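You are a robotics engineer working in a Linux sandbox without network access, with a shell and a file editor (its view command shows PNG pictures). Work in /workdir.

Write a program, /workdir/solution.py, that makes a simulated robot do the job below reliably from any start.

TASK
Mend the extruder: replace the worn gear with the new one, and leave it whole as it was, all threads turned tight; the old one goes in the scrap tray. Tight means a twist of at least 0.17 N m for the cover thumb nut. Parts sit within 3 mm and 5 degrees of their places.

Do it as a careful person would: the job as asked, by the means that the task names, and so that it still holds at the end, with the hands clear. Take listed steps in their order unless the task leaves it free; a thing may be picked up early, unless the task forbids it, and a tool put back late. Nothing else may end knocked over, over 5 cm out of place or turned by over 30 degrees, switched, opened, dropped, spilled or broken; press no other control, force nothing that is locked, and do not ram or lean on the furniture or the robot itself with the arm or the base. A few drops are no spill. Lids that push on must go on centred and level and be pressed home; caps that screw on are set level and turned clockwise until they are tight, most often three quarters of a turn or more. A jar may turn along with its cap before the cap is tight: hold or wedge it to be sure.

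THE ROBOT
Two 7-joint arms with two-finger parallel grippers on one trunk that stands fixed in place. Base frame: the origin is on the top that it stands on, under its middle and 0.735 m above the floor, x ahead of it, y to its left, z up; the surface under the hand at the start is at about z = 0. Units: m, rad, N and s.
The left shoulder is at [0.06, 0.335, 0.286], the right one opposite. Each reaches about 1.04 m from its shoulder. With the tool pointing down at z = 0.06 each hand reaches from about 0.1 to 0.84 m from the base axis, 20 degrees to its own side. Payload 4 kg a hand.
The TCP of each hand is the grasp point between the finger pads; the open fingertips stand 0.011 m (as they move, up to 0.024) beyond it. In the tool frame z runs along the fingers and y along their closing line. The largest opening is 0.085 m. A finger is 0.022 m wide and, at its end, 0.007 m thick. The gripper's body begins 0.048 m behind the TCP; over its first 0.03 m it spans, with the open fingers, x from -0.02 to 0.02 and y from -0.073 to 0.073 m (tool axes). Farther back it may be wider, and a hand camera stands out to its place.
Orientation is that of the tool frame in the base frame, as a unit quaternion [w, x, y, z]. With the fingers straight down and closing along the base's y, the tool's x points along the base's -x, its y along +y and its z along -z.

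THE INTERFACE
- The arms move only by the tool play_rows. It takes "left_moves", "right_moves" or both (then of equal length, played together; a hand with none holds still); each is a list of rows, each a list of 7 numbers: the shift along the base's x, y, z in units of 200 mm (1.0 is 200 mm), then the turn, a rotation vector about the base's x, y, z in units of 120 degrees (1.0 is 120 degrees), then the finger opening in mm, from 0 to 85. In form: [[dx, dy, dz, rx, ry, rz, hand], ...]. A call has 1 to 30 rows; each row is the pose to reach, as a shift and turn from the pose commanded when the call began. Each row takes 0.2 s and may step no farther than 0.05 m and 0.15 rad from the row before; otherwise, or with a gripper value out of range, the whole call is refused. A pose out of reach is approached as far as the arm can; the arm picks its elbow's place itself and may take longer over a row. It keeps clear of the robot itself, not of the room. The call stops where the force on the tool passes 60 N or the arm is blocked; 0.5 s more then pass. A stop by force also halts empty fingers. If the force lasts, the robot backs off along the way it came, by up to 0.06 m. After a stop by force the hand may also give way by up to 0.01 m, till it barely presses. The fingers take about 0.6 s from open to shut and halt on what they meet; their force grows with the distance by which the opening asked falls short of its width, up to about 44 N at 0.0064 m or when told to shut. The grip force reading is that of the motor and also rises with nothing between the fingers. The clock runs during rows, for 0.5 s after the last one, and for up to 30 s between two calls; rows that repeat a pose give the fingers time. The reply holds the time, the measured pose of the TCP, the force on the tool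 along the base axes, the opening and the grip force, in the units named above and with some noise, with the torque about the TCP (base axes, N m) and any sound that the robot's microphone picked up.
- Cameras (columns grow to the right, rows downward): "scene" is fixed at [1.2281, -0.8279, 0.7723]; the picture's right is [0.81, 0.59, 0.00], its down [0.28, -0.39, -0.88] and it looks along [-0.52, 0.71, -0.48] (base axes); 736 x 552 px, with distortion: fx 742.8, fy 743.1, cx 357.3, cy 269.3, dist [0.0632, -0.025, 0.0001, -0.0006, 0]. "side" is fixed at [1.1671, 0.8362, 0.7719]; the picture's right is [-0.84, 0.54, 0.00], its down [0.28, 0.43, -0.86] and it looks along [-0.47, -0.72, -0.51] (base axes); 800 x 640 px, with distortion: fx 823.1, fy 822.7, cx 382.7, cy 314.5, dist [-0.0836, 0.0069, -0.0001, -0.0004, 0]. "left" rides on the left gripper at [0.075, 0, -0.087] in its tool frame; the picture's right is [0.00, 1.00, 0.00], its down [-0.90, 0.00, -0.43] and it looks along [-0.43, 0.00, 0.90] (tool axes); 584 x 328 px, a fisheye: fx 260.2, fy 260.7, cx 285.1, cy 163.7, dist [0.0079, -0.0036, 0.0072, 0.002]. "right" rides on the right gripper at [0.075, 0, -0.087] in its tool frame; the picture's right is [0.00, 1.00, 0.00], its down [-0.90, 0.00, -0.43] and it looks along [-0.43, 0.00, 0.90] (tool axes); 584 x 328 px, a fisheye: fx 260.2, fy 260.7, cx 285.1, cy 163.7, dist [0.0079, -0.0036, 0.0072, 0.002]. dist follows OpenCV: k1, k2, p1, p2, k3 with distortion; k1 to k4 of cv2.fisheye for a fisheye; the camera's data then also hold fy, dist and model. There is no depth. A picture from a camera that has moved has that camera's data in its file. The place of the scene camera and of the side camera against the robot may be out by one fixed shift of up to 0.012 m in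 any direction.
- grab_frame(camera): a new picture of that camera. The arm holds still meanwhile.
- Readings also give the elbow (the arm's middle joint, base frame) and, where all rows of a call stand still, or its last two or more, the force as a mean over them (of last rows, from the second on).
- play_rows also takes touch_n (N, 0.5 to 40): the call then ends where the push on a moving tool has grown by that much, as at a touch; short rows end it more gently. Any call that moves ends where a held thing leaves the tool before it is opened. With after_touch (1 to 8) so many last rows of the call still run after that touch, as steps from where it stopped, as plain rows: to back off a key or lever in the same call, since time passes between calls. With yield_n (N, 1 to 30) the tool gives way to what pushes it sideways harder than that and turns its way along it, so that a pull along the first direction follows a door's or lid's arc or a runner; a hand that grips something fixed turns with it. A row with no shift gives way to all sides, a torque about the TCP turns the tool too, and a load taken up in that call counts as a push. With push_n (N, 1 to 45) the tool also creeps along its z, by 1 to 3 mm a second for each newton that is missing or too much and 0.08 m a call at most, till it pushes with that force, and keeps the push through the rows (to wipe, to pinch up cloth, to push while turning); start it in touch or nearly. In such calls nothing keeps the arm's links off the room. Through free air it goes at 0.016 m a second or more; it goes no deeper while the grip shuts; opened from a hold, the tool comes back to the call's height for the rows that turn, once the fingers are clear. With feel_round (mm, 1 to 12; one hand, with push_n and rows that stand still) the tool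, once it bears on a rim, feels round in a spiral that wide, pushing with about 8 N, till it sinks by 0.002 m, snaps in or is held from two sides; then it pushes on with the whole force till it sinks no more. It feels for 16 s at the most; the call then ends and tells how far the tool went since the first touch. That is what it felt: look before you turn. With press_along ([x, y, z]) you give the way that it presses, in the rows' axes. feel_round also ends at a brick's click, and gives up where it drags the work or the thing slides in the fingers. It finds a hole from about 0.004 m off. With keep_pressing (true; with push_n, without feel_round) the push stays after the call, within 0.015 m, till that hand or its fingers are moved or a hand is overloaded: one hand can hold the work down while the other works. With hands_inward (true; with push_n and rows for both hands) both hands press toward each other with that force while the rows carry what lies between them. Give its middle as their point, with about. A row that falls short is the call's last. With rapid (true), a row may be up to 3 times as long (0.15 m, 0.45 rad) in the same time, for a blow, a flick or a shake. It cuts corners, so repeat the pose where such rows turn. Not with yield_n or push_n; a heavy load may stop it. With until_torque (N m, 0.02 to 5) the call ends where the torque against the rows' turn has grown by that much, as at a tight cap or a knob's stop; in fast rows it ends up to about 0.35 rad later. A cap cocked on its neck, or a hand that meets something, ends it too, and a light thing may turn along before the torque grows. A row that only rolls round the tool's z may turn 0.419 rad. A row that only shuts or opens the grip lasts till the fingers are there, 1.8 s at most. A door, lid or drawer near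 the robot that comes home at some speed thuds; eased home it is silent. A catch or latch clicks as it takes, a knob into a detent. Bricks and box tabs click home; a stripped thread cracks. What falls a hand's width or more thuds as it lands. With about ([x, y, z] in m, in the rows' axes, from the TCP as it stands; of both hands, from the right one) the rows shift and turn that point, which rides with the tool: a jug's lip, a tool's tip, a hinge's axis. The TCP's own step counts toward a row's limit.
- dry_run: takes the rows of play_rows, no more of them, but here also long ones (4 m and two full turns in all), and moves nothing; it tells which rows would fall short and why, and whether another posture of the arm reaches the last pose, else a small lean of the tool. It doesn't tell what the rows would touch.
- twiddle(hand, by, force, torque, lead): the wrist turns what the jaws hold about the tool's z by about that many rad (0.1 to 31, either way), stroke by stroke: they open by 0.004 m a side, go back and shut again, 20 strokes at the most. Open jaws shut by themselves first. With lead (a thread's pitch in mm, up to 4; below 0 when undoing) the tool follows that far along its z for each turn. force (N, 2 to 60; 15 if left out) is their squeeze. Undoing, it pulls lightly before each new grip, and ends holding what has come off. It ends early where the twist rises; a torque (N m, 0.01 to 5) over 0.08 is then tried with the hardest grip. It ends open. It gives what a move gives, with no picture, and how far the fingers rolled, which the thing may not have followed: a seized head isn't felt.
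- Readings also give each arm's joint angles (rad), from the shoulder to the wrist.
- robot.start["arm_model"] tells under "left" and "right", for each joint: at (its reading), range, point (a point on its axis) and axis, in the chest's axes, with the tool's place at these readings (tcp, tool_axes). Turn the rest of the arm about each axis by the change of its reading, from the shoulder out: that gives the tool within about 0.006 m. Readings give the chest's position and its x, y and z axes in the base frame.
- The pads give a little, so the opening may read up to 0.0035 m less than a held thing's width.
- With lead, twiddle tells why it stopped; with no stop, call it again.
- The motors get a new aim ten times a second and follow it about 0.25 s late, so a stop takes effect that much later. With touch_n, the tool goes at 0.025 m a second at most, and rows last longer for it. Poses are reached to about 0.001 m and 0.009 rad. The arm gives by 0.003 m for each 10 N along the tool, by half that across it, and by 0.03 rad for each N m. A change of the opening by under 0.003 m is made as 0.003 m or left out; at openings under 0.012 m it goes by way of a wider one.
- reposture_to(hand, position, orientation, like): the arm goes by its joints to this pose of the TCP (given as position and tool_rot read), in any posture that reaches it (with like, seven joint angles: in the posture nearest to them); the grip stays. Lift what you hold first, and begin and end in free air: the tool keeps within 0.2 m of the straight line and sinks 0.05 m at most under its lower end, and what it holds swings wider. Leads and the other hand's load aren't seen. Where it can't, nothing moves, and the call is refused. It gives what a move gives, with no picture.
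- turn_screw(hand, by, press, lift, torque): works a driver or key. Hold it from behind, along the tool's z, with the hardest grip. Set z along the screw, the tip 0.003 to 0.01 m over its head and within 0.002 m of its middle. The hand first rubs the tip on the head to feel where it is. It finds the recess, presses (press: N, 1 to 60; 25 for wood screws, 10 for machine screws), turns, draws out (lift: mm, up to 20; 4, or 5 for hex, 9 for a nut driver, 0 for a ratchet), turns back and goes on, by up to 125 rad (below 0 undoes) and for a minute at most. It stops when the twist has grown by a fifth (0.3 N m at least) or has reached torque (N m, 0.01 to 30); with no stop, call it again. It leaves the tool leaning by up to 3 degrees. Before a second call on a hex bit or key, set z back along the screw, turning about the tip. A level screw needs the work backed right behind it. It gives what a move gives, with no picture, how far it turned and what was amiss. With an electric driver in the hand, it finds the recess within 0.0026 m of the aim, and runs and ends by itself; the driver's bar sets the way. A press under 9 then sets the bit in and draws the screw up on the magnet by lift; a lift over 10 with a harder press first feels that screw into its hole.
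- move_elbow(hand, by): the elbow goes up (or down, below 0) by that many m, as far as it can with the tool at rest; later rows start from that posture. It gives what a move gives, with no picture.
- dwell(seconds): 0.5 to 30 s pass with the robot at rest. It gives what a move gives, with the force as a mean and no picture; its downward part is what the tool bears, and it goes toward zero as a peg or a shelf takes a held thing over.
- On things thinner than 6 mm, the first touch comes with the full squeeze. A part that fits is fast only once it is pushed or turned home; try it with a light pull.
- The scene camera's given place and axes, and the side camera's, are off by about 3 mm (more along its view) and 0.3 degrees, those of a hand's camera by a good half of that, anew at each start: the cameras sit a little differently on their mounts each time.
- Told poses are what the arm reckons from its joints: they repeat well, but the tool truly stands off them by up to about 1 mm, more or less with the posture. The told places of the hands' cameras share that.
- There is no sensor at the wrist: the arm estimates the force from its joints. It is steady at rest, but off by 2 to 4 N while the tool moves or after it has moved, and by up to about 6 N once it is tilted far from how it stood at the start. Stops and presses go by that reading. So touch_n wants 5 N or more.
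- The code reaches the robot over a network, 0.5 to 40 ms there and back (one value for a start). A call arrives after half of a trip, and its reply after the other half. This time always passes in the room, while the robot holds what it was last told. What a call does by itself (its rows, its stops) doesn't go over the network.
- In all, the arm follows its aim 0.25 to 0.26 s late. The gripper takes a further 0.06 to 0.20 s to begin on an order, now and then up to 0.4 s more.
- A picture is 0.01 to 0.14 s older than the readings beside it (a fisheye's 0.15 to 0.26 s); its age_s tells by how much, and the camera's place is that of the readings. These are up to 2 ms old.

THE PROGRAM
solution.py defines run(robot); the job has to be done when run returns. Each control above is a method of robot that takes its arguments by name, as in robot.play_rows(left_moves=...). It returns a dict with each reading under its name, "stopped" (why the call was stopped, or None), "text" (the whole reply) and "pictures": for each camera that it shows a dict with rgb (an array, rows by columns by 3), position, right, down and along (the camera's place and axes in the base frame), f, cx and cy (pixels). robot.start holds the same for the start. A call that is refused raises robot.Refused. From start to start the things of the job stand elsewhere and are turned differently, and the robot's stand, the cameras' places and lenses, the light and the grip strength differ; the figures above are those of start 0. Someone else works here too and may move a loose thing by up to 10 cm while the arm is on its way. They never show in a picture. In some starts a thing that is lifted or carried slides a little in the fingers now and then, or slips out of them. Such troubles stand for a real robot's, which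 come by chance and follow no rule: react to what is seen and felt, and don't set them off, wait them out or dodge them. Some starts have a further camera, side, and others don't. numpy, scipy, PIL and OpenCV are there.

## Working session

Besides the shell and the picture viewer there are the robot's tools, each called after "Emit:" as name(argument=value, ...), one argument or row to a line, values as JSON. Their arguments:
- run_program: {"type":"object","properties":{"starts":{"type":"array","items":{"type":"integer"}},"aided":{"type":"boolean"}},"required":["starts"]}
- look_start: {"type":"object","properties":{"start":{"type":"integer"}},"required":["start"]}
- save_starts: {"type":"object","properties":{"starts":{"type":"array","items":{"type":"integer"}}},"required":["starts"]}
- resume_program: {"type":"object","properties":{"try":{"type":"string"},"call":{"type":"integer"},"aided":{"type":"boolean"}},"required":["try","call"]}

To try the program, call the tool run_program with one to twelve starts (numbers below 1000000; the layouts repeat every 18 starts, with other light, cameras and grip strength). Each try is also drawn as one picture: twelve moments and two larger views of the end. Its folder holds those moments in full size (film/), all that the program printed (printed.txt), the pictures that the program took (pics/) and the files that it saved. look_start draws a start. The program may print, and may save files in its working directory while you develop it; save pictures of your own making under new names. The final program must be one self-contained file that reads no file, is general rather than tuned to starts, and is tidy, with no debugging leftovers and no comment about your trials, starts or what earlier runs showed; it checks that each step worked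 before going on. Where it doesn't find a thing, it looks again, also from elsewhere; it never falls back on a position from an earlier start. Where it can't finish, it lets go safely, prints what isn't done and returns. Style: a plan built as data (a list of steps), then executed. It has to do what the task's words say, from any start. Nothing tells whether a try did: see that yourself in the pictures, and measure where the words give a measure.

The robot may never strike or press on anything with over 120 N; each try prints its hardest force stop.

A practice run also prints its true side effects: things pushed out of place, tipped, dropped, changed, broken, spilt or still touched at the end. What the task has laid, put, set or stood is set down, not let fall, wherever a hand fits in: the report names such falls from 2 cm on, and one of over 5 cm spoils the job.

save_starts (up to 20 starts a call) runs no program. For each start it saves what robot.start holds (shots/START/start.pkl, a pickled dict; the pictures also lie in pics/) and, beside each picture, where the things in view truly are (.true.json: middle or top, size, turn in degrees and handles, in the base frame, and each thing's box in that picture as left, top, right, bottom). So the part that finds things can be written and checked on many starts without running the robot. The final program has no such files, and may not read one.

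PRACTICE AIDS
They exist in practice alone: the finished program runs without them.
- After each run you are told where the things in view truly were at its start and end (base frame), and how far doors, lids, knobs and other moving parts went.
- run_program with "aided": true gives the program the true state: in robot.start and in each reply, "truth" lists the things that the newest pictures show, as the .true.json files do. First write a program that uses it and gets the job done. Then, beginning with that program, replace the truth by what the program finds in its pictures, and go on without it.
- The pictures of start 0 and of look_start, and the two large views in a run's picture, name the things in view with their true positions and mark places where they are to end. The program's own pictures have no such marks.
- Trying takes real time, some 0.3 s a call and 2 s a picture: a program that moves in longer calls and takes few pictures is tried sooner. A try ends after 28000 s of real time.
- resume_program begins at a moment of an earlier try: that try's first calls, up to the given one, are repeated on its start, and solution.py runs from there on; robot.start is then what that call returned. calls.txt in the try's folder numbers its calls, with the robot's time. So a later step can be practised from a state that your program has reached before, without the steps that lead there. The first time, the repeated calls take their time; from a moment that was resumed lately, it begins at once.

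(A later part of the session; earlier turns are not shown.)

```bash
cd /workdir; cat src/e_job.py
```

```text
# ---------------------------------------------------------------- the job

HOVER = 45 * MM
CLOSE_HEIGHT = 0.152
STROKE = 2 * WRIST_RANGE
TIGHT = 0.22


class Job:
    def __init__(self, robot):
        self.start_pictures = robot.start["pictures"]
        readings = dict(robot.start)
        self.right, self.left = Arm(robot, "right", readings), Arm(robot, "left", readings)
        self.arms = {"right": self.right, "left": self.left}
        self.things = job_things()
        self.frame = None       # the extruder's pose
        self.white = {}         # how each camera shows the grey board
        self.taken = []         # places on the board that turned out not to be free

    # -- the room on the board

    def set_frame(self, frame):
        self.frame = frame
        for thing in self.things.values():
            if thing.seated:
                thing.pose = frame @ thing.seat

    def off_board(self, pose):
        return box_distance(self.frame.inverse().place(pose.p), BOARD_HALF)

    def in_tray(self, pose, margin=0.0):
        tray = self.things["tray"].pose
        half = TRAY.outline.points.max(axis=0)
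        return tray is not None and box_distance(tray.inverse().place(pose.p), half) < -margin

    def floor_under(self, pose):
        """The height at which a thing would stand here."""
        return BOARD_TOP * (self.off_board(pose) < 0) + TRAY_FLOOR * self.in_tray(pose)

    def loose_blocks(self, thing):
        return [block_of(other.kind, other.pose) for other in self.things.values()
                if other is not thing and other.pose and not other.seated and not other.lost]

    def blocks(self, thing):
        """All that may be in this thing's way."""
        fixed = [Block(self.frame @ block.pose, block.half) for block in FIXTURES]
        return fixed + self.loose_blocks(thing)

    def free_place(self, arm, next_arm):
        """A near, clear place for what the arm holds, from which the next arm can take it."""
        thing, kind = arm.held, arm.held.kind
        blocks, rest = self.blocks(thing) + self.taken, self.frame @ COVER_REST
        outline = np.c_[kind.outline.points, np.zeros(len(kind.outline.points))][::2]
        if kind is COVER:
            for place in (rest, rest @ upright(0, -15 * MM)):
                if (clearance(place.raised(COVER.height).place(outline), blocks) > 8 * MM
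                        and next_arm.stretch(place) < REACH):
                    return place
        blocks.append(block_of(COVER, rest))
        yaw = min((0, np.pi) if kind is IDLER else (0,),
                  key=lambda yaw: arm.strain(self.frame @ upright(yaw=yaw) @ arm.grip.inverse()))
        limit = BOARD_HALF - np.abs(kind.outline.points).max(axis=0) - 10 * MM
        places = [self.frame @ upright(x, y, BOARD_TOP, yaw)
                  for x in np.arange(-limit[0], limit[0], 0.01)
                  for y in np.arange(-limit[1], limit[1], 0.01)]
        places = [place for place in places if not self.in_tray(place)
                  and max(arm.stretch(place), next_arm.stretch(place)) < REACH - 10 * MM]
        grasp = kind.grasps[0]
        gripper = grasp.hand.place(gripper_shape(grasp.opening))
        room, hand_room = (clearance(np.array([place.place(shape) for place in places]), blocks)
                           for shape in (outline, gripper))
        start = arm.aim.at_height(BOARD_TOP)
        ways = np.linspace([start.p] * len(places), [place.p for place in places], 12, axis=1)
        costs = ([place.apart(start) for place in places]
                 - 30 * (np.minimum(room, 30 * MM) + np.minimum(hand_room, 15 * MM))
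                 - 2 * np.minimum(clearance(ways, self.loose_blocks(thing)), 40 * MM))
        return places[np.argmin(costs)]

    def hand_poses(self, arm, kind, pose, *grips):
        """The poses of the hand that go with the part at this pose, the easiest first."""
        return sorted((pose @ turned @ grip.inverse() for grip in grips for turned in kind.turns),
                      key=arm.strain)

    def roomiest(self, arm, thing, hands, opening):
        """The first of these poses that leaves the gripper room, and how much room that is."""
        hands = [hand for hand in hands if abs(arm.wrist_for(hand)) < 2.4] or hands
        shape = gripper_shape(opening)
        room = clearance(np.array([hand.place(shape) for hand in hands]), self.blocks(thing))
        best = np.argmax(np.minimum(room, 12 * MM))
        return hands[best], room[best]

    def best_grasp(self, arm, thing):
        """The grasp and the hand's pose for a loose thing: the fitting one, if there is room."""
        options = []
        for grasp in thing.kind.grasps:
            grips = [(grasp.hand @ upright(yaw=yaw)).inverse() for yaw in (0, np.pi)]
            hands = self.hand_poses(arm, thing.kind, thing.pose.levelled(), *grips)
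            options.append((grasp, *self.roomiest(arm, thing, hands, grasp.opening)))
        return max(options, key=lambda option: min(option[2], 3 * MM))

    # -- looking

    def view_of(self, camera, picture):
        if self.frame and camera not in self.white:
            grid = np.mgrid[-1:1:15j, -1:1:30j].reshape(2, -1).T * (BOARD_HALF - 10 * MM)
            grey = View(picture).grey_of(self.frame.place(np.c_[grid, [BOARD_TOP] * len(grid)]))
            if grey is not None:
                self.white[camera] = grey
        arm = self.arms.get(camera)
        return View(picture, self.white.get(camera, np.median(picture["rgb"])),
                    arm.pose.R @ arm.camera_shift if arm else 0.0)

    def look(self, camera):
        picture = self.right.call("grab_frame", camera=camera)["pictures"][camera]
        return self.view_of(camera, picture)

    def fixed_views(self):
        for arm in self.arms.values():
            arm.stand_by()
        yield from (self.look(camera) for camera in self.start_pictures if camera not in self.arms)

    def look_down_on(self, arm, place, height, twist=0.0):
        """A picture from a hand that is as nearly over the place as it reaches."""
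        hand = upright(*place.p[:2], height, arm.easy_yaw + twist) @ upright(20 * MM)
        hand = arm.within(REACH - 15 * MM, hand)
        wrist = arm.wrist_for(hand)
        self.clear_way_for(arm)
        arm.travel(hand @ upright(yaw=np.clip(wrist, -2.2, 2.2) - wrist))
        return self.look(arm.side)

    def spot(self, view, thing, centre, reach):
        """Notes the thing's pose if the view shows it within reach of centre."""
        kind, blocks = thing.kind, self.blocks(thing)

        def possible(pose):
            points = pose.p[None]
            if self.off_board(pose) > (0 if kind is WORN_GEAR else 0.04):   # it looks like wood
                return False
            if kind.hue is None and not view.clear_of_fingers(pose):
                return False
            if kind.hue is None and max(reach) > 0.03:
                points = np.r_[points, np.linspace(pose.raised(kind.height).p, view.position, 60)]
            return kind is TRAY or clearance(points, blocks) > 4 * MM

        seen = view.find(kind, centre, reach, possible)
        if seen is None:
            return False
        if kind is COVER:
            seen = view.fit(COVER, seen, [6 * MM, 6 * MM, 11 * MM, 7 * DEG, 0, 2 * DEG], seen.R)
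        elif kind is not TRAY:
            seen = seen.at_height(self.floor_under(seen))
        thing.pose, thing.lost = seen, False
        return True

    def search(self, thing):
        """Looks for a loose thing from one viewpoint after another."""
        def views():
            if thing.kind in (NEW_GEAR, TRAY):
                yield from self.fixed_views()
            near = [thing.pose] if thing.pose else []
            corners = [self.frame @ upright(x, y) for y in (-0.15, 0.15) for x in (-0.07, 0.07)]
            for places in (near, corners):
                for twist in (0, -90 * DEG, 180 * DEG):
                    for place in places:
                        yield self.look_down_on(self.arm_for(place), place, 0.2, twist)

        thing.lost = True
        for view in views():
            if self.spot(view, thing, self.frame.raised(BOARD_TOP), BOARD_HALF + 0.03):
                return
        raise Setback(f"the {thing.name} is nowhere to be seen")

    def follow(self, thing, view):
        """Finds a loose thing again, in this view if it can. Tells whether it was where expected."""
        before = thing.pose.levelled()
        if not any(self.spot(view, thing, before, (reach, reach)) for reach in (0.02, 0.11)):
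            self.search(thing)
        return thing.pose.apart(before) < 3 * MM

    def grip_seen(self, arm, view, depth):
        """The held part's pose in the hand, no farther than depth above or below the last."""
        kind, hand = arm.held.kind, arm.pose
        turns = [0, 5 * DEG, 6 * DEG] if kind.period else [0, 0, 0]
        seen = view.fit(kind, hand @ arm.grip, [8 * MM, 4 * MM, depth] + turns, hand.R)
        return hand.inverse() @ seen

    def check_grip(self, arm):
        """Measures the part in the fingers anew, with its depth too if it has slid."""
        view = self.look(arm.side)
        grip = self.grip_seen(arm, view, 0)
        if abs(grip.p[0] - arm.grip.p[0]) > 0.8 * MM:
            grip = self.grip_seen(arm, view, 6 * MM)
        arm.grip = grip

    # -- handling

    def arm_for(self, pose, wished=None):
        """The wished arm or the right one if it reaches this pose well, else the nearer one."""
        arm = wished or self.right
        if arm.stretch(pose) < REACH:
            return arm
        return min(self.arms.values(), key=lambda arm: arm.stretch(pose))

    def clear_way_for(self, arm):
        (self.left if arm is self.right else self.right).stand_by()

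    def hover_over(self, thing, wished):
        """Follows a loose thing till it lies at rest under a hand; tells how to grasp it."""
        if thing.lost:
            self.search(thing)
        for _ in range(8):
            arm, before = self.arm_for(thing.pose, wished), thing.pose.levelled()
            self.clear_way_for(arm)
            grasp, hand, room = self.best_grasp(arm, thing)
            arm.travel(hand.raised(HOVER) if room > 0 else hand.at_height(TRAVEL_HEIGHT), grasp.opening)
            if self.follow(thing, self.look(arm.side)):
                if room < -3 * MM:
                    raise Setback(f"there is no room for the fingers round the {thing.name}")
                return arm, grasp, thing.pose.levelled() @ before.inverse() @ hand
        raise Setback(f"the {thing.name} does not keep still")

    def take_loose(self, thing, wished):
        arm, grasp, hand = self.hover_over(thing, wished)
        lowest = self.floor_under(hand) + finger_length(grasp.width) + MM
        hand = hand.at_height(max(hand.p[2], lowest))
        self.clear_way_for(arm)
        arm.travel(hand.raised(HOVER), grasp.opening)
        if arm.feel_down(hand, 0, 7, gently_from=0) > 3 * MM:
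            raise Setback(f"the fingers came down on something beside the {thing.name}")
        if not arm.close_on(grasp):
            raise Setback(f"the fingers did not get hold of the {thing.name}")
        arm.held, arm.grasp, arm.grip = thing, grasp, arm.pose.inverse() @ thing.pose
        arm.glide(arm.aim.raised(30 * MM))
        arm.grip = self.grip_seen(arm, self.look(arm.side), 0)
        arm.rise()

    def take_seated(self, thing):
        arm, kind, grasp = self.right, thing.kind, thing.kind.grasps[0]
        self.clear_way_for(arm)
        hand = self.hand_poses(arm, kind, thing.pose, grasp.hand.inverse())[0]
        arm.travel(hand.raised(30 * MM), grasp.opening)
        if kind is NUT:
            self.unscrew(thing, hand)
        else:
            arm.feel_down(hand, 0, 8, gently_from=0)
            self.close_on_seated(thing)
            arm.relax()
        arm.held, arm.grasp, arm.grip = thing, grasp, grasp.hand.inverse()
        for _ in range(3):
            if not arm.move(arm.aim.at_height(hand.p[2] + kind.lead_in + 5 * MM), 4 * MM, touch_n=20):
                thing.seated = False
                return arm.rise()
            arm.relax()
        arm.held = None
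        raise Setback(f"the {thing.name} sticks in its seat")

    def close_on_seated(self, thing):
        if not self.right.close_on(thing.kind.grasps[0]):
            thing.seated, thing.lost, thing.pose = False, True, None
            raise Setback(f"the {thing.name} is not in its seat")

    def take(self, thing, arm):
        """Gets the thing into this hand, held for fitting, by way of the board if need be."""
        for _ in range(3):
            if thing.seated:
                self.take_seated(thing)
            elif not (self.left.held or self.right.held):
                self.take_loose(thing, arm)
            holder = self.left if self.left.held else self.right
            if holder is arm and arm.grasp is thing.kind.grasps[0]:
                return
            self.set_down(holder, self.free_place(holder, arm))
        raise Setback(f"the {arm.side} hand does not get a proper hold of the {thing.name}")

    def set_down(self, arm, place):
        thing = arm.held
        self.clear_way_for(arm)
        hands = self.hand_poses(arm, thing.kind, place, arm.grip)
        hand = self.roomiest(arm, thing, hands, arm.grasp.opening)[0].levelled()
        arm.travel(hand.raised(40 * MM))
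        if arm.feel_down(hand, 12 * MM, 6) > 12 * MM:
            self.taken.append(block_of(thing.kind, place.raised(25 * MM)))
            raise Setback(f"something is in the way of the {thing.name}")
        thing.pose = (arm.pose @ arm.grip).at_height(place.p[2])
        arm.let_go()
        arm.glide(hand.raised(HOVER))
        self.follow(thing, self.look(arm.side))

    def park(self, arm):
        self.set_down(arm, self.free_place(arm, arm))

    def line_up(self, thing, change):
        """Holds the part just over its seat, by what the camera shows of it in the fingers."""
        arm, kind, seat = self.right, thing.kind, self.frame @ thing.seat

        def seated_hand():
            if kind.period or kind.teeth:
                return self.hand_poses(arm, kind, seat, arm.grip)[0]
            hand = upright(yaw=arm.easy_yaw - 90 * DEG * (kind is NUT))
            return Pose(seat.p - hand.place(arm.grip.p), hand.R)

        self.clear_way_for(arm)
        arm.travel(seated_hand().levelled().at_height(TRAVEL_HEIGHT))
        self.check_grip(arm)
        hand = seated_hand() @ change
        arm.glide(hand.raised(kind.lead_in + 4 * MM))
        return hand

    def insert(self, thing, goes_in):
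        """Tries the part in its seat, a little differently each time, and lets go once it is in."""
        arm, kind = self.right, thing.kind
        self.take(thing, arm)
        half_tooth = np.pi / kind.teeth if kind.teeth else 0
        for change in (upright(), upright(yaw=half_tooth), upright(2.5 * MM), upright(-2.5 * MM)):
            hand = self.line_up(thing, change)
            if goes_in(hand):
                thing.seated, thing.pose = True, self.frame @ thing.seat
                return arm.let_go()
            arm.move(arm.aim.at_height(hand.p[2] + kind.lead_in + 4 * MM), 4 * MM)
        self.park(arm)
        raise Setback(f"the {thing.name} did not go into its seat")

    # -- the thumb nuts

    def unscrew(self, nut, hand):
        """Turns the nut back, stroke by stroke, till it comes along with a light pull."""
        arm, opening = self.right, NUT.grasps[0].opening - 5 * MM
        arm.roll(-WRIST_RANGE - arm.wrist)
        arm.feel_down(upright(*hand.p, arm.aim.yaw), 0, 8, gently_from=0)
        for _ in range(14):
            self.close_on_seated(nut)
            arm.roll(STROKE)
            nut.undone += STROKE
            if arm.tug():
                return
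            risen = min(nut.undone / (2 * np.pi) * PITCH, NUT.lead_in - MM)
            arm.roll(-STROKE, opening, at=hand.raised(risen))
        raise Setback(f"the {nut.name} does not come undone")

    def catch_thread(self, hand):
        """Sets the nut on its stud and gives it a short turn. Tells whether the thread holds it."""
        arm, axis = self.right, upright(*self.right.grip.p)
        arm.feel_down(hand.raised(5.5 * MM), 5 * MM, 6)
        arm.move(arm.aim.at_height(arm.pose.p[2] - 2 * MM), MM)
        arm.move(arm.aim @ axis @ upright(yaw=-60 * DEG) @ axis.inverse())
        arm.move(arm.aim.at_height(arm.pose.p[2]))
        return not arm.tug()

    def screw_down(self, nut, hand):
        """Long strokes run the nut down; short ones that measure the twist make it tight."""
        arm, opening, resisted = self.right, NUT.grasps[0].opening - 5 * MM, False
        for _ in range(30):
            if nut.undone > 0 and not resisted:
                arm.roll(WRIST_RANGE - arm.wrist, opening, at=hand)
                self.close_on_seated(nut)
                start = arm.pose.yaw
                stopped = arm.roll(-STROKE, until_torque=0.25)
                nut.undone -= (start + 0.3 - arm.pose.yaw) % (2 * np.pi) - 0.3
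                if not stopped:
                    continue
            arm.roll(1.0 - arm.wrist, opening, at=hand)
            rolled, resisted = arm.twiddle(3.0, TIGHT)
            nut.undone -= rolled
            if resisted and rolled < 0.4:
                return
        raise Setback(f"the {nut.name} does not come tight")

    # -- the steps of the plan

    def spread_arms(self):
        for arm in self.arms.values():
            arm.unwind()

    def find_extruder(self):
        arm = self.right

        def views():
            yield from self.fixed_views()
            for y in (-0.25, -0.05, 0.1):
                yield self.look_down_on(arm, upright(0.53, y), 0.3)

        height = self.things["cover"].seat.p[2]
        for view in views():
            rough = view.find(COVER, upright(0.55, 0, height), (0.25, 0.4))
            if rough:
                close = self.look_down_on(arm, rough, TRAVEL_HEIGHT)
                cover = close.find(COVER, rough, (0.03, 0.03))
                if cover:
                    return self.measure_extruder(cover)
        raise Setback("the extruder is nowhere to be seen")

    def measure_extruder(self, cover):
        """Views from several turns of the wrist give both its pose and the camera's true place."""
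        arm = self.right
        arm.camera_shift = np.zeros(3)
        arm.glide(upright(*cover.p[:2], CLOSE_HEIGHT, arm.easy_yaw))
        views, hands, covers = [], [], []
        for quarter in (0, -1, -2):
            arm.roll(wrap(arm.easy_yaw + quarter * np.pi / 2 - arm.aim.yaw))
            arm.glide(arm.aim)
            views.append(self.look("right"))
            hands.append(arm.pose)
            covers.append(views[-1].fit(COVER, cover, [8 * MM, 8 * MM, 8 * MM, 0, 0, 3 * DEG]))
            if views[-1].match(COVER, covers[-1]) < 0.3:
                raise Setback("the extruder's cover is not seen clearly")
        system = np.concatenate([np.c_[np.eye(2), -hand.R[:2, :2]] for hand in hands])
        seen = np.array([pose.p for pose in covers])
        shift = np.linalg.lstsq(system, seen[:, :2].ravel(), rcond=None)[0][2:]
        arm.camera_shift = np.r_[shift, cover.p[2] - seen[:, 2].mean()]
        centre = covers[0].p + hands[0].R @ arm.camera_shift
        frames = [upright(*centre[:2], 0, covers[0].yaw + yaw) for yaw in (0, np.pi)]
        handle = self.things["idler"].seat.place(np.array([[0.039, 0, IDLER.height]]))
        self.set_frame(max(frames, key=lambda frame: sum(
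            view.sample(view.cues(IDLER)[0], frame.place(handle))[0] for view in views)))
        for camera, picture in self.start_pictures.items():
            self.view_of(camera, picture)

    def check_cover(self):
        """The cover lies flat only if all under it is home. It also shows if the board has crept."""
        cover = self.things["cover"].pose
        self.right.travel(upright(*cover.p[:2], CLOSE_HEIGHT, self.right.easy_yaw))
        view = self.look("right")
        seen = view.fit(COVER, cover, [5 * MM, 5 * MM, 8 * MM, 0, 0, 4 * DEG])
        if view.match(COVER, seen) < 0.3 or abs(seen.p[2] - cover.p[2]) > 2.5 * MM:
            raise Setback("the cover does not lie in its place")
        seen = view.fit(COVER, cover, [5 * MM, 5 * MM, 0, 0, 0, 4 * DEG])
        self.set_frame(seen.at_height(0))

    def remove(self, thing):
        if thing.seated or self.right.held:
            self.take(thing, self.right)
            self.park(self.right)
        else:
            self.search(thing)

    def scrap(self, gear):
        tray = self.things["tray"]
        for _ in range(6):
            arm = self.arm_for(tray.pose)
            self.take(gear, arm)
            if self.follow(tray, self.look_down_on(arm, tray.pose, 0.19)):
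                break
        else:
            raise Setback("the tray does not keep still")
        self.set_down(arm, tray.pose.raised(TRAY_FLOOR))
        self.follow(tray, self.look_down_on(arm, tray.pose, 0.19))
        if not self.in_tray(gear.pose, 15 * MM):
            raise Setback("the worn gear is not in the tray")

    def install(self, thing):
        arm, kind = self.right, thing.kind
        self.insert(thing, lambda hand: arm.feel_down(hand, 5 * MM, 8, kind.lead_in) < 4 * MM)
        arm.move(arm.aim.raised(35 * MM), 10 * MM)
        if kind is COVER:
            self.check_cover()
        elif kind.hue is not None:
            view = self.look_down_on(arm, thing.pose, TRAVEL_HEIGHT)
            seen = view.fit(kind, thing.pose, [2 * MM, 2 * MM, 0, 0, 0, 2 * DEG * bool(kind.period)])
            if view.match(kind, seen) < 0.4:
                raise Setback(f"the {thing.name} is not seen in its seat")

    def start_thread(self, nut):
        self.insert(nut, self.catch_thread)

    def tighten(self, nut):
        arm, grasp = self.right, NUT.grasps[0]
        if arm.held or not nut.seated:
            self.start_thread(nut)
        hand = upright(*(nut.pose @ grasp.hand).p, arm.aim.yaw).raised(MM)
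        if arm.aim.apart(hand) > 8 * MM:
            arm.travel(hand.raised(30 * MM), grasp.opening)
        arm.feel_down(hand, 0, 8, gently_from=0)
        self.screw_down(nut, hand)
        arm.rise()
        if nut.undone > 2.5 * STROKE:
            nut.undone = 0.0
            self.take(nut, arm)
            raise Setback(f"the {nut.name} went tight before it was down")

    # -- between the steps

    def recover(self):
        """Frees the hands of whatever they have not got hold of, and lifts them."""
        for arm in self.arms.values():
            if arm.held is None and arm.jaws == 0:
                arm.set_jaws(np.clip(arm.opening + 12 * MM, 30 * MM, WIDEST))
            if arm.cramped:
                arm.unwind()
            arm.rise()
        for thing in self.things.values():
            if thing.lost and thing.pose and thing.seat:
                seat = self.frame @ thing.seat
                if thing.pose.apart(seat) < 10 * MM:    # it may have dropped back into its seat
                    thing.seated, thing.lost, thing.pose = True, False, seat

    def withdraw(self):
        for arm in self.arms.values():
            if arm.held:
                self.park(arm)
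        for arm in self.arms.values():
            arm.stand_by()


PLAN = [
    (Job.spread_arms, None),
    (Job.find_extruder, None),
    (Job.search, "new gear"),
    (Job.search, "tray"),
    (Job.remove, "first nut"),
    (Job.check_cover, None),
    (Job.remove, "second nut"),
    (Job.check_cover, None),
    (Job.remove, "cover"),
    (Job.remove, "bearing"),
    (Job.remove, "idler"),
    (Job.scrap, "worn gear"),
    (Job.install, "new gear"),
    (Job.install, "idler"),
    (Job.install, "bearing"),
    (Job.install, "cover"),
    (Job.start_thread, "first nut"),
    (Job.tighten, "first nut"),
    (Job.check_cover, None),
    (Job.start_thread, "second nut"),
    (Job.tighten, "second nut"),
    (Job.check_cover, None),
]
TRIES = 7


def describe(step):
    action, name = step
    return f"{action.__name__.replace('_', ' ')} {name or ''}".strip()


def carry_out(job, step, troubles):
    action, name = step
    for attempt in range(TRIES):
        try:
            if attempt:
                job.recover()
            action(job, *[job.things[name]] if name else [])
            return True
        except troubles as trouble:
            print(f"{describe(step)}: {trouble}")
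    return False


def run(robot):
    job = Job(robot)
    troubles = (Setback, robot.Refused)
    left_to_do = list(PLAN)
    while left_to_do and carry_out(job, left_to_do[0], troubles):
        left_to_do.pop(0)
    carry_out(job, (Job.recover, None), troubles)
    carry_out(job, (Job.withdraw, None), troubles)
    print("Not done: " + ", ".join(map(describe, left_to_do)) if left_to_do else
          "The extruder is whole again with its new gear, and the worn gear is in the tray.")
```

```bash
cd /workdir; cat src/c_view.py src/d_arm.py src/z_dev.py
```

```text
# ---------------------------------------------------------------- seeing

def ramp(value, zero, one):
    return np.clip((value - zero) / (one - zero), 0, 1)


class View:
    """One picture, and the finding of known things in it."""

    def __init__(self, picture, white=1.0, shift=0.0):
        self.data = picture
        self.rgb = picture["rgb"].astype(np.float32) / np.float32(white)
        self.position = np.array(picture["position"]) + shift
        self.axes = np.stack([picture["right"], picture["down"], picture["along"]], axis=1)

    def pixels(self, points):
        x, y, z = np.moveaxis((points - self.position) @ self.axes, -1, 0)
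        k = self.data["dist"]
        if self.data["model"] == "fisheye":
            radius = np.hypot(x, y) + 1e-9
            angle = np.arctan2(radius, z)
            scale = angle * np.polyval([k[3], k[2], k[1], k[0], 1], angle ** 2) / radius
            u, v = x * scale, y * scale
        else:
            x, y = x / z, y / z
            r2 = x * x + y * y
            scale = np.polyval([k[4], k[1], k[0], 1], np.minimum(r2, 1))
            u = x * scale + 2 * k[2] * x * y + k[3] * (r2 + 2 * x * x)
            v = y * scale + 2 * k[3] * x * y + k[2] * (r2 + 2 * y * y)
        return self.data["f"] * u + self.data["cx"], self.data["fy"] * v + self.data["cy"]

    def sample(self, image, points):
        u, v = self.pixels(points)
        return map_coordinates(image, [v, u], order=1, cval=0.0)

    def grey_of(self, points):
        """The colour in which this camera shows the grey surface at these points."""
        colours = np.stack([self.sample(self.rgb[..., i], points) for i in range(3)], axis=1)
        top = colours.max(axis=1)
        plain = (top > 0) & (top - colours.min(axis=1) < 0.25 * top)
        colours, top = colours[plain], top[plain]
        return np.median(colours[top >= np.median(top)], axis=0) if len(top) > 10 else None

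    def cues(self, kind):
        """Two images: how like the thing each pixel is, and a linear one for exact edges."""
        red, green, blue = np.moveaxis(self.rgb, -1, 0)
        bright = self.rgb.max(axis=-1)
        if kind.hue is None:    # unlike a shadow, a dark part is less blue than the board
            warmth = cv2.GaussianBlur(np.log((red + 0.02) / (blue + 0.02)), (0, 0), 1.2)
            like = ramp(bright, 1.25, 0.9) * ramp(warmth, 0.02, 0.07) * ramp(warmth, 0.3, 0.2)
            return like, np.clip(1 - bright, -0.2, 1)
        chroma = (red - (green + blue) / 2 + 0.866j * (green - blue)) * np.exp(-1j * kind.hue)
        saturation = np.abs(chroma) / (bright + 0.05 * bright.mean())
        low, high = kind.saturation
        like = (ramp(np.abs(np.angle(chroma)), 20 * DEG, 12 * DEG)
                * ramp(saturation, 0.7 * low, 1.2 * low) * ramp(saturation, high + 0.1, high))
        return like, np.maximum(chroma.real - 0.6 * np.abs(chroma.imag), 0)

    def wall_seen(self, rim, pose):
        """How wide the wall looks at each point of a rim; below 0 where it faces away."""
        eye = pose.inverse().place(self.position)
        return ((eye[:2] - rim.points) * rim.normals).sum(axis=1) / eye[2] * (rim.high - rim.low)

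    def outline_pairs(self, kind, pose):
        """Points just inside the thing's outline, and their partners just outside it."""
        rim = kind.outline
        gap = (5 if kind.teeth else 2.5) * MM
        blur = 4 * np.linalg.norm(pose.p - self.position) / self.data["f"]
        outer_z = np.where(self.wall_seen(rim, pose) > 0, rim.low, rim.high)
        return (np.c_[rim.points - gap * rim.normals, np.full(len(outer_z), rim.high)],
                np.c_[rim.points + max(gap, blur) * rim.normals, outer_z])

    def edge_pairs(self, kind, pose):
        """Close pairs of points that straddle each visible edge of the thing."""
        inner, outer = [], []
        for rim in kind.details:
            wall = self.wall_seen(rim, pose)
            wide = wall > 3 * MM
            for z, seen in ((rim.high, wide | (wall < 0.3 * MM)), (rim.low, wide)):
                points, normals = rim.points[seen], rim.normals[seen]
                for gap in (0.4 * MM, 1.0 * MM):
                    inner.append(np.c_[points - gap * normals, np.full(len(points), z)])
                    outer.append(np.c_[points + gap * normals, np.full(len(points), z)])
        return np.concatenate(inner), np.concatenate(outer)

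    def match(self, kind, pose):
        """How well the thing's outline stands out at this pose, nearly all the way round."""
        like = self.cues(kind)[0]
        inner, outer = (self.sample(like, pose.place(p)) for p in self.outline_pairs(kind, pose))
        return np.percentile(inner - outer, 30)

    def fit(self, kind, guess, leeway, axes=np.eye(3)):
        """The best pose within leeway (x, y, z, then turns about them) of the guess."""
        image = self.cues(kind)[1]
        pairs = np.stack(self.edge_pairs(kind, guess)) @ guess.R.T
        free = np.flatnonzero(leeway)

        def spread(values):
            change = np.zeros((values.shape[1], 6))
            change[:, free] = values.T * np.array(leeway)[free]
            return guess.p + change[:, :3] @ axes.T, turn(change[:, 3:] @ axes.T)

        def cost(values):
            places, turns = spread(values)
            points = pairs[:, None] @ turns.transpose(0, 2, 1) + places[:, None]
            inner, outer = self.sample(image, points)
            return -np.maximum(inner - outer, 0).mean(axis=1) * (1 - 0.02 * (values ** 2).sum(axis=0))

        best = differential_evolution(cost, [(-1, 1)] * len(free), popsize=12, maxiter=80,
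                                      tol=5e-4, recombination=0.9, seed=0, polish=False,
                                      x0=np.zeros(len(free)), vectorized=True,
                                      updating="deferred")
        places, turns = spread(best.x[:, None])
        pose = Pose(places[0], turns[0] @ guess.R)
        return pose @ upright(yaw=self.tooth_angle(kind, pose)) if kind.teeth else pose

    def tooth_angle(self, kind, pose):
        """The turn from the x axis of a gear's pose to its nearest tooth."""
        angles = np.arange(360) * DEG
        ring = np.c_[np.cos(angles), np.sin(angles), np.zeros(360)] * 19.5 * MM + 2.5 * MM * UP
        like = self.sample(self.cues(kind)[1], pose.place(ring))
        return np.angle(like @ np.exp(1j * kind.teeth * angles)) / kind.teeth

    def candidates(self, kind, centre, reach):
        """Rough poses of the thing, upright at the height of centre and within reach of it."""
        cell = 2 * MM
        rim, like = kind.outline, self.cues(kind)[0]
        size = int(np.hypot(*rim.points.T).max() / cell) + 6
        half = (np.array(reach) / cell).astype(int) + size
        grid = np.moveaxis(np.mgrid[-half[0]:half[0] + 1, -half[1]:half[1] + 1], 0, -1) * cell
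        planes = [np.dstack([grid, np.full(grid.shape[:2], z)]) for z in (rim.low, rim.high)]
        planes = planes[1:] if kind is BEARING else planes
        plan = np.min([self.sample(like, centre.place(plane)) for plane in planes], axis=0)
        yaws = np.arange(-0.5 * kind.period, 0.5 * kind.period, 7.5 * DEG) if kind.period else [0]
        scores = []
        for yaw in yaws:
            kernel = np.zeros((2 * size + 1, 2 * size + 1), np.float32)
            for gap in (-4 * MM, -2.5 * MM, 3 * MM, 5 * MM):
                points = (rim.points + gap * rim.normals) @ turn(yaw * UP)[:2, :2].T
                cells = np.round(points / cell).astype(int) + size
                np.add.at(kernel, tuple(cells.T), -np.sign(gap) / (2 * len(points)))
            scores.append(cv2.filter2D(plan, -1, kernel)[size:-size, size:-size])
        score, which = np.max(scores, axis=0), np.argmax(scores, axis=0)
        peaks = np.argwhere(score >= np.maximum(cv2.dilate(score, np.ones((11, 11))), 0.25))
        peaks = peaks[np.argsort(-score[tuple(peaks.T)])]
        return [centre @ upright(*grid[i + size, j + size], 0, yaws[which[i, j]]) for i, j in peaks]

    def find(self, kind, centre, reach, possible=lambda pose: True):
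        """The possible pose near centre at which the thing is seen most clearly, or None."""
        rough = filter(possible, self.candidates(kind, centre, reach))
        leeway = [5 * MM, 5 * MM, 0, 0, 0, 6 * DEG if kind.period else 0]
        poses = [self.fit(kind, pose, leeway) for pose in islice(rough, 4)]
        best = max(poses, key=lambda pose: self.match(kind, pose), default=None)
        return best if best is not None and self.match(kind, best) > 0.5 else None

    def clear_of_fingers(self, pose):
        """Whether a hand camera shows this place above the dark fingers."""
        return self.pixels(pose.p)[1] < self.data["cy"] + 0.04 * self.data["fy"]


# ---------------------------------------------------------------- moving

class Setback(Exception):
    """A step did not work out and has to be tried again."""


FINGERS_DOWN = np.diag([-1.0, 1.0, -1.0])
TRAVEL_HEIGHT = 0.168
WAITING_HEIGHT = 0.35
REACH = 0.675
WRIST_RANGE = 2.55
ELBOW_UP = [0.0, 0.2, 0.0, 1.6, 0.0, 1.3, 1.5]      # joint angles that are far from all limits


def finger_length(opening):
    """How far the fingertips stand below the TCP."""
    return 23.4 * MM - 12.4 * MM * ((opening - 12 * MM) / (73 * MM)) ** 2


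def gripper_shape(opening):
    """Points on the underside of the fingers, links, body and camera, and on its line of sight."""
    half, tips = opening / 2, -finger_length(opening) - 2 * MM
    sides = [(0.011, half, tips), (0.011, half + 0.013, tips), (0.014, half + 0.022, 0.005),
             (0.020, half + 0.032, 0.028), (0.030, 0.030, 0.080), (0.065, 0.020, 0.078)]
    points = [(x * i, y * j, z) for x, y, z in sides for i in (-1, 0, 1) for j in (-1, 1)]
    camera = [(-0.097, -0.02, 0.080), (-0.097, 0.02, 0.080), (-0.025, 0, 0.03), (-0.04, 0, 0.06)]
    return np.array(points + camera)


class Arm:
    """One arm, moved by absolute poses of its hand."""

    def __init__(self, robot, side, readings):
        self.robot, self.side, self.readings = robot, side, readings
        model = readings["arm_model"][side]
        self.shoulder = np.add(readings["chest position"], model["point"][1])
        self.wrist_sense = -np.sign(np.dot(model["axis"][6], model["tool_axes"][2]))
        self.easy_yaw = np.sign(self.shoulder[1]) * 90 * DEG    # the camera toward the other arm
        self.camera_shift = np.zeros(3)
        self.cramped = False    # a joint has come to its end
        self.held = None        # the thing in the fingers
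        self.grasp = None       # how it was taken
        self.grip = None        # its pose in the hand's frame
        self.jaws = min(self.opening, WIDEST)
        self.aim, self.landings = self.pose, 1

    @property
    def pose(self):
        w, x, y, z = self.readings[self.side + "_tool_rot"]
        return Pose(np.array(self.readings[self.side + "_position"]),
                    Rotation.from_quat([x, y, z, w]).as_matrix() @ FINGERS_DOWN)

    @property
    def opening(self):
        return self.readings[self.side + "_opening"]

    @property
    def wrist(self):
        """The last joint's angle, counted anticlockwise from above."""
        return self.wrist_sense * self.readings[self.side + "_joint angles"][6]

    @property
    def waiting_pose(self):
        return upright(0.43, 1.1 * self.shoulder[1], WAITING_HEIGHT, self.easy_yaw)

    def stretch(self, pose):
        return np.hypot(*(pose.p - self.shoulder)[:2])

    def within(self, reach, pose):
        """The pose, drawn in toward the shoulder if it lies farther out than that."""
        excess = max(1 - reach / self.stretch(pose), 0)
        return Pose(pose.p - (pose.p - self.shoulder) * [excess, excess, 0], pose.R)

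    def wrist_for(self, pose):
        """About where the wrist would stand with the hand at this pose."""
        here, there = self.aim.p - self.shoulder, pose.p - self.shoulder
        swing = np.arctan2(there[1], there[0]) - np.arctan2(here[1], here[0])
        return wrap(self.wrist + pose.yaw - self.aim.yaw - swing)

    def strain(self, pose):
        """How awkward this pose of the hand is."""
        return abs(wrap(pose.yaw - self.easy_yaw)) + 10 * max(abs(self.wrist_for(pose)) - 2.3, 0)

    def call(self, control, **arguments):
        reply = getattr(self.robot, control)(**arguments)
        self.readings.update(reply)
        return reply

    def play(self, steps, **options):
        """Plays rows of (shift, rotation vector, opening) and returns why they stopped."""
        rows = [[*map(float, shift / 0.2), *map(float, spin / (120 * DEG)), float(jaws / MM)]
                for shift, spin, jaws in steps]
        reply = self.call("play_rows", **{self.side + "_moves": rows}, **options)
        shift, spin, self.jaws = steps[-1]
        fell_short = "out of reach" in reply["text"]
        if reply["stopped"] and "touch_n" in options and not spin.any():
            part = (self.pose.p - self.aim.p) @ shift / (shift @ shift)
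            self.aim = Pose(self.aim.p + part * shift, self.aim.R)
        elif reply["stopped"] or fell_short:
            self.aim, self.landings = self.pose, 1
        else:
            self.aim = Pose(self.aim.p + shift, turn(spin) @ self.aim.R)
        if self.held and self.opening < 0.6 * self.grasp.width:
            thing, self.held = self.held, None
            thing.pose, thing.seated, thing.lost = self.pose @ self.grip, False, True
            raise Setback(f"the {thing.name} slipped out of the fingers")
        if fell_short:
            self.cramped = True
            raise Setback(f"the {self.side} hand could not reach its aim")
        return reply["stopped"]

    def move(self, target, step=0.04, **options):
        """A straight move that ends at rest. Returns why it stopped early, if it did."""
        while True:
            shift = target.p - self.aim.p
            spin = Rotation.from_matrix(target.R @ self.aim.R.T).as_rotvec()
            if "touch_n" in options and np.linalg.norm(spin) < 0.01:
                spin = np.zeros(3)
            count = int(np.ceil(max(np.linalg.norm(shift) / step, np.linalg.norm(spin) / 0.14, 1)))
            parts = [min(i / count, 1) for i in range(1, min(count + 1, 30) + 1)]
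            stopped = self.play([(shift * t, spin * t, self.jaws) for t in parts], **options)
            if stopped or parts[-1] == 1:
                return stopped

    def glide(self, target):
        """A move through free air. Each landing tells a little better where the arm aims."""
        if self.move(target):
            raise Setback(f"the {self.side} hand met something on its way")
        error = self.pose.p - self.aim.p
        self.landings = 1 if np.linalg.norm(error) > 2 * MM else min(self.landings + 1, 4)
        spin = Rotation.from_matrix(self.pose.R @ self.aim.R.T).as_rotvec()
        self.aim = Pose(self.aim.p + error / self.landings, turn(spin / self.landings) @ self.aim.R)

    def roll(self, angle, jaws=None, at=None, **options):
        """Sets the fingers, rights the hand at a place close by, then rolls it about its axis."""
        jaws = self.jaws if jaws is None else jaws
        hand = self.aim if at is None else upright(*at.p, self.aim.yaw)
        count, still = int(np.ceil(abs(angle) / 0.4)), np.zeros(3)
        if at is not None:
            self.jaws = jaws
            self.play([(still, still, jaws)])
            self.move(hand)
        steps = [(still, hand.R[:, 2] * angle * i / max(count, 1), jaws) for i in range(count + 1)]
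        return self.play(steps, **options)

    def set_jaws(self, opening):
        self.play([(np.zeros(3), np.zeros(3), opening)] * 2)

    def close_on(self, grasp):
        """Shuts the fingers and tells whether they found what the grasp is meant for."""
        self.set_jaws(0)
        return abs(self.opening - grasp.width) < 2.5 * MM

    def let_go(self):
        self.held = None
        self.set_jaws(self.grasp.opening)

    def rise(self, height=TRAVEL_HEIGHT):
        if self.aim.p[2] < height - 2 * MM:
            self.glide(self.aim.levelled().at_height(height))

    def travel(self, target, jaws=None):
        """Up, across and down to the target, turning the way that the wrist allows."""
        far = self.aim.apart(target) > 8 * MM or abs(wrap(target.yaw - self.aim.yaw)) > 15 * DEG
        if far:
            self.rise()
        self.jaws = self.jaws if jaws is None else jaws
        if far:
            roll = self.wrist_for(target) - self.wrist
            if abs(roll) > 1.2 and self.roll(roll):
                raise Setback(f"the {self.side} hand met something on its way")
            if target.p[2] < TRAVEL_HEIGHT - 2 * MM:
                self.glide(target.at_height(TRAVEL_HEIGHT))
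        self.glide(target)

    def stand_by(self):
        if self.aim.apart(self.waiting_pose) > 0.02:
            self.travel(self.waiting_pose)

    def unwind(self):
        """Goes to the waiting pose by the joints, into a posture that leaves them all room."""
        if self.aim.p[2] < (0.25 if self.cramped else WAITING_HEIGHT - 0.02):
            self.rise()
            self.glide(self.within(0.58, self.aim.levelled()).at_height(WAITING_HEIGHT))
        self.cramped = False
        x, y, z, w = Rotation.from_matrix(self.waiting_pose.R @ FINGERS_DOWN).as_quat().tolist()
        try:
            self.call("reposture_to", hand=self.side, position=self.waiting_pose.p.tolist(),
                      orientation=[w, x, y, z], like=ELBOW_UP)
            self.aim, self.landings = self.pose, 1
        except self.robot.Refused:
            self.stand_by()

    def feel_down(self, target, beyond, force, gently_from=10 * MM):
        """Sinks to the target or a little beyond, by touch. Returns how far above it that ended."""
        for _ in range(3):
            before, stopped = self.pose.p[2], None
            if before - target.p[2] > gently_from + 5 * MM:
                stopped = self.move(target.raised(gently_from), 5 * MM, touch_n=force)
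            if not stopped and self.aim.p[2] - target.p[2] + beyond > 0.1 * MM:
                stopped = self.move(target.raised(-beyond), 2 * MM, touch_n=force)
            if not stopped or self.pose.p[2] - target.p[2] < 2 * MM or before - self.pose.p[2] < MM:
                break
        return self.pose.p[2] - target.p[2]

    def relax(self):
        """Takes the sideways strain off something that the fingers hold in its seat."""
        strain = (self.pose.p - self.aim.p) * [1, 1, 0]
        if np.linalg.norm(strain) > 0.5 * MM:
            self.move(Pose(self.aim.p + 1.3 * strain, self.aim.R))

    def tug(self):
        """Pulls lightly on the nut in the fingers and tells whether it came along."""
        start, height = self.aim, self.pose.p[2]
        self.move(start.raised(5 * MM), 2.5 * MM)
        if self.pose.p[2] - height > 3.6 * MM:
            return True
        self.move(start, 5 * MM)
        return False

    def twiddle(self, angle, torque):
        """Screws on in short strokes. Returns how far, and whether that torque was reached."""
        reply = self.call("twiddle", hand=self.side, by=angle, force=20, torque=torque,
                          lead=PITCH / MM)
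        self.aim, self.landings, self.jaws = self.pose, 1, self.opening
        return abs(reply["fingers rolled"]), "torque asked" in (reply["stopped"] or "")


# ================= development tail (logging only) =================
import pickle, traceback, time as _time
_log = open("log.txt", "w"); _count = [0, 0]
def _f(v, n=1): return "(" + " ".join(f"{x:.{n}f}" for x in v) + ")"
def _p(P): return "None" if P is None else f"{_f(P.p*1000)} yaw{P.yaw/DEG:.1f} tilt{P.tilt/DEG:.1f}"
def LOG(*a): print(*a, file=_log, flush=True)
_call = Arm.call
def _logged(self, control, **kw):
    rep = _call(self, control, **kw); _count[0] += 1; r = self.readings
    a = self if control != "grab_frame" else None
    if a is None:
        _count[1] += 1; cam = kw["camera"]; pic = dict(rep["pictures"][cam])
        pic["state"] = {k: v for k, v in r.items() if k not in ("pictures", "text", "arm_model")}
        j = _job[0]; arm = j.arms.get(cam)
        pic["white"] = j.white.get(cam); pic["shift"] = arm.camera_shift if arm else None
        pic["held"] = (arm.held.name, arm.grip.p, arm.grip.R) if arm and arm.held else None
        pickle.dump(pic, open(f"p{_count[1]:03d}.pkl", "wb"))
        LOG(f"  #{_count[0]} t={r['t']} PIC p{_count[1]:03d} {cam}")
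        if arm and arm.held and "truth" in r:
            for t in r["truth"]:
                c = np.array([*t["centre"][:2], t["foot_top_z"][0]]) if "foot_top_z" in t else None
                if c is not None and arm.held.name.split()[-1] in t["name"] and np.linalg.norm(c - arm.pose.p) < .05 and ("thumb" in t["name"]) == (arm.held.kind is NUT):
                    LOG("      truth in hand", t["name"], _f(arm.pose.inverse().place(c) * 1000), "tilt", t["tilt"])
        return rep
    extra = [l for l in rep["text"].split("\n") if not l.startswith(("left_", "right_", "chest", "t:")) and "joints allow" not in l and l.strip()]
    extra = [l.replace("the force on the tool changed by as much as was asked; the commanded pose now lies on the row's line, as far along as the tool got", "TOUCH") for l in extra]
    s = a.side; opts = {k: v for k, v in kw.items() if not k.endswith("_moves")}
    LOG(f"  #{_count[0]} t={r['t']} {s[0]} {traceback.extract_stack()[-3].name}<{traceback.extract_stack()[-4].name} {opts or ''} {_p(a.pose)} F{_f(r[s+'_force'],0)} Tz{r[s+'_torque'][2]:.2f} o={a.opening*1000:.1f}/{r[s+'_gripper_force']:.0f} w={a.wrist:.2f} ez={r[s+'_elbow'][2]:.2f}", extra or "")
    return rep
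Arm.call = _logged
_job = [None]; _init = Job.__init__
def _init2(self, robot): _init(self, robot); _job[0] = self
Job.__init__ = _init2
def _wrap(cls, name, show):
    inner = getattr(cls, name)
    def outer(self, *a, **k):
        out = inner(self, *a, **k); LOG("    =", name, show(self, out, *a)); return out
    outer.__name__ = name; setattr(cls, name, outer)
_wrap(Job, "spot", lambda j, o, v, t, *a: f"{t.name} r{max(a[1])*1000:.0f} " + (f"{_p(t.pose)} m{v.match(t.kind, t.pose):.2f}" if o else "None"))
_wrap(Job, "check_cover", lambda j, o: _p(j.frame))
_wrap(Job, "free_place", lambda j, o, *a: _p(j.frame.inverse() @ o))
_wrap(Job, "best_grasp", lambda j, o, arm, t: f"{t.kind.grasps.index(o[0])} {_p(o[1])} room {o[2]*1000:.0f}")
_wrap(Job, "screw_down", lambda j, o, n, h: f"undone {n.undone:.1f}")
PLAN = [(getattr(Job, a.__name__), n) for a, n in PLAN]
_wrap(Job, "grip_seen", lambda j, o, arm, v, d: f"{arm.held.name} depth{d*1000:.0f} {_p(o)} was {_p(arm.grip)}")
_wrap(Job, "measure_extruder", lambda j, o, c: f"{_p(j.frame)} shift {_f(j.right.camera_shift*1000, 2)} white {j.white}")
_wrap(Arm, "feel_down", lambda a, o, *r: f"short {o*1000:.1f}")
_wrap(Arm, "tug", lambda a, o: o)
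_fd = Arm.feel_down
def _fd2(self, *a, **k):
    if self.held: self.call("grab_frame", camera=self.side)
    return _fd(self, *a, **k)
Arm.feel_down = _fd2
_carry = carry_out
def carry_out(job, step, troubles):
    LOG("STEP", describe(step), "call", _count[0])
    pickle.dump(dict(frame=job.frame and (job.frame.p, job.frame.R), white=job.white, step=describe(step),
                     arms={s: (a.camera_shift, a.easy_yaw, a.jaws) for s, a in job.arms.items()},
                     things={n: (t.seated, t.pose and (t.pose.p, t.pose.R), t.undone) for n, t in job.things.items()}), open(f"state{_count[0]:03d}.pk", "wb"))
    return _carry(job, step, troubles)
_print = print
def print(*a, **k):
    _print(*a, **k)
    if "file" not in k: _print("!!", *a, file=_log, flush=True)
```

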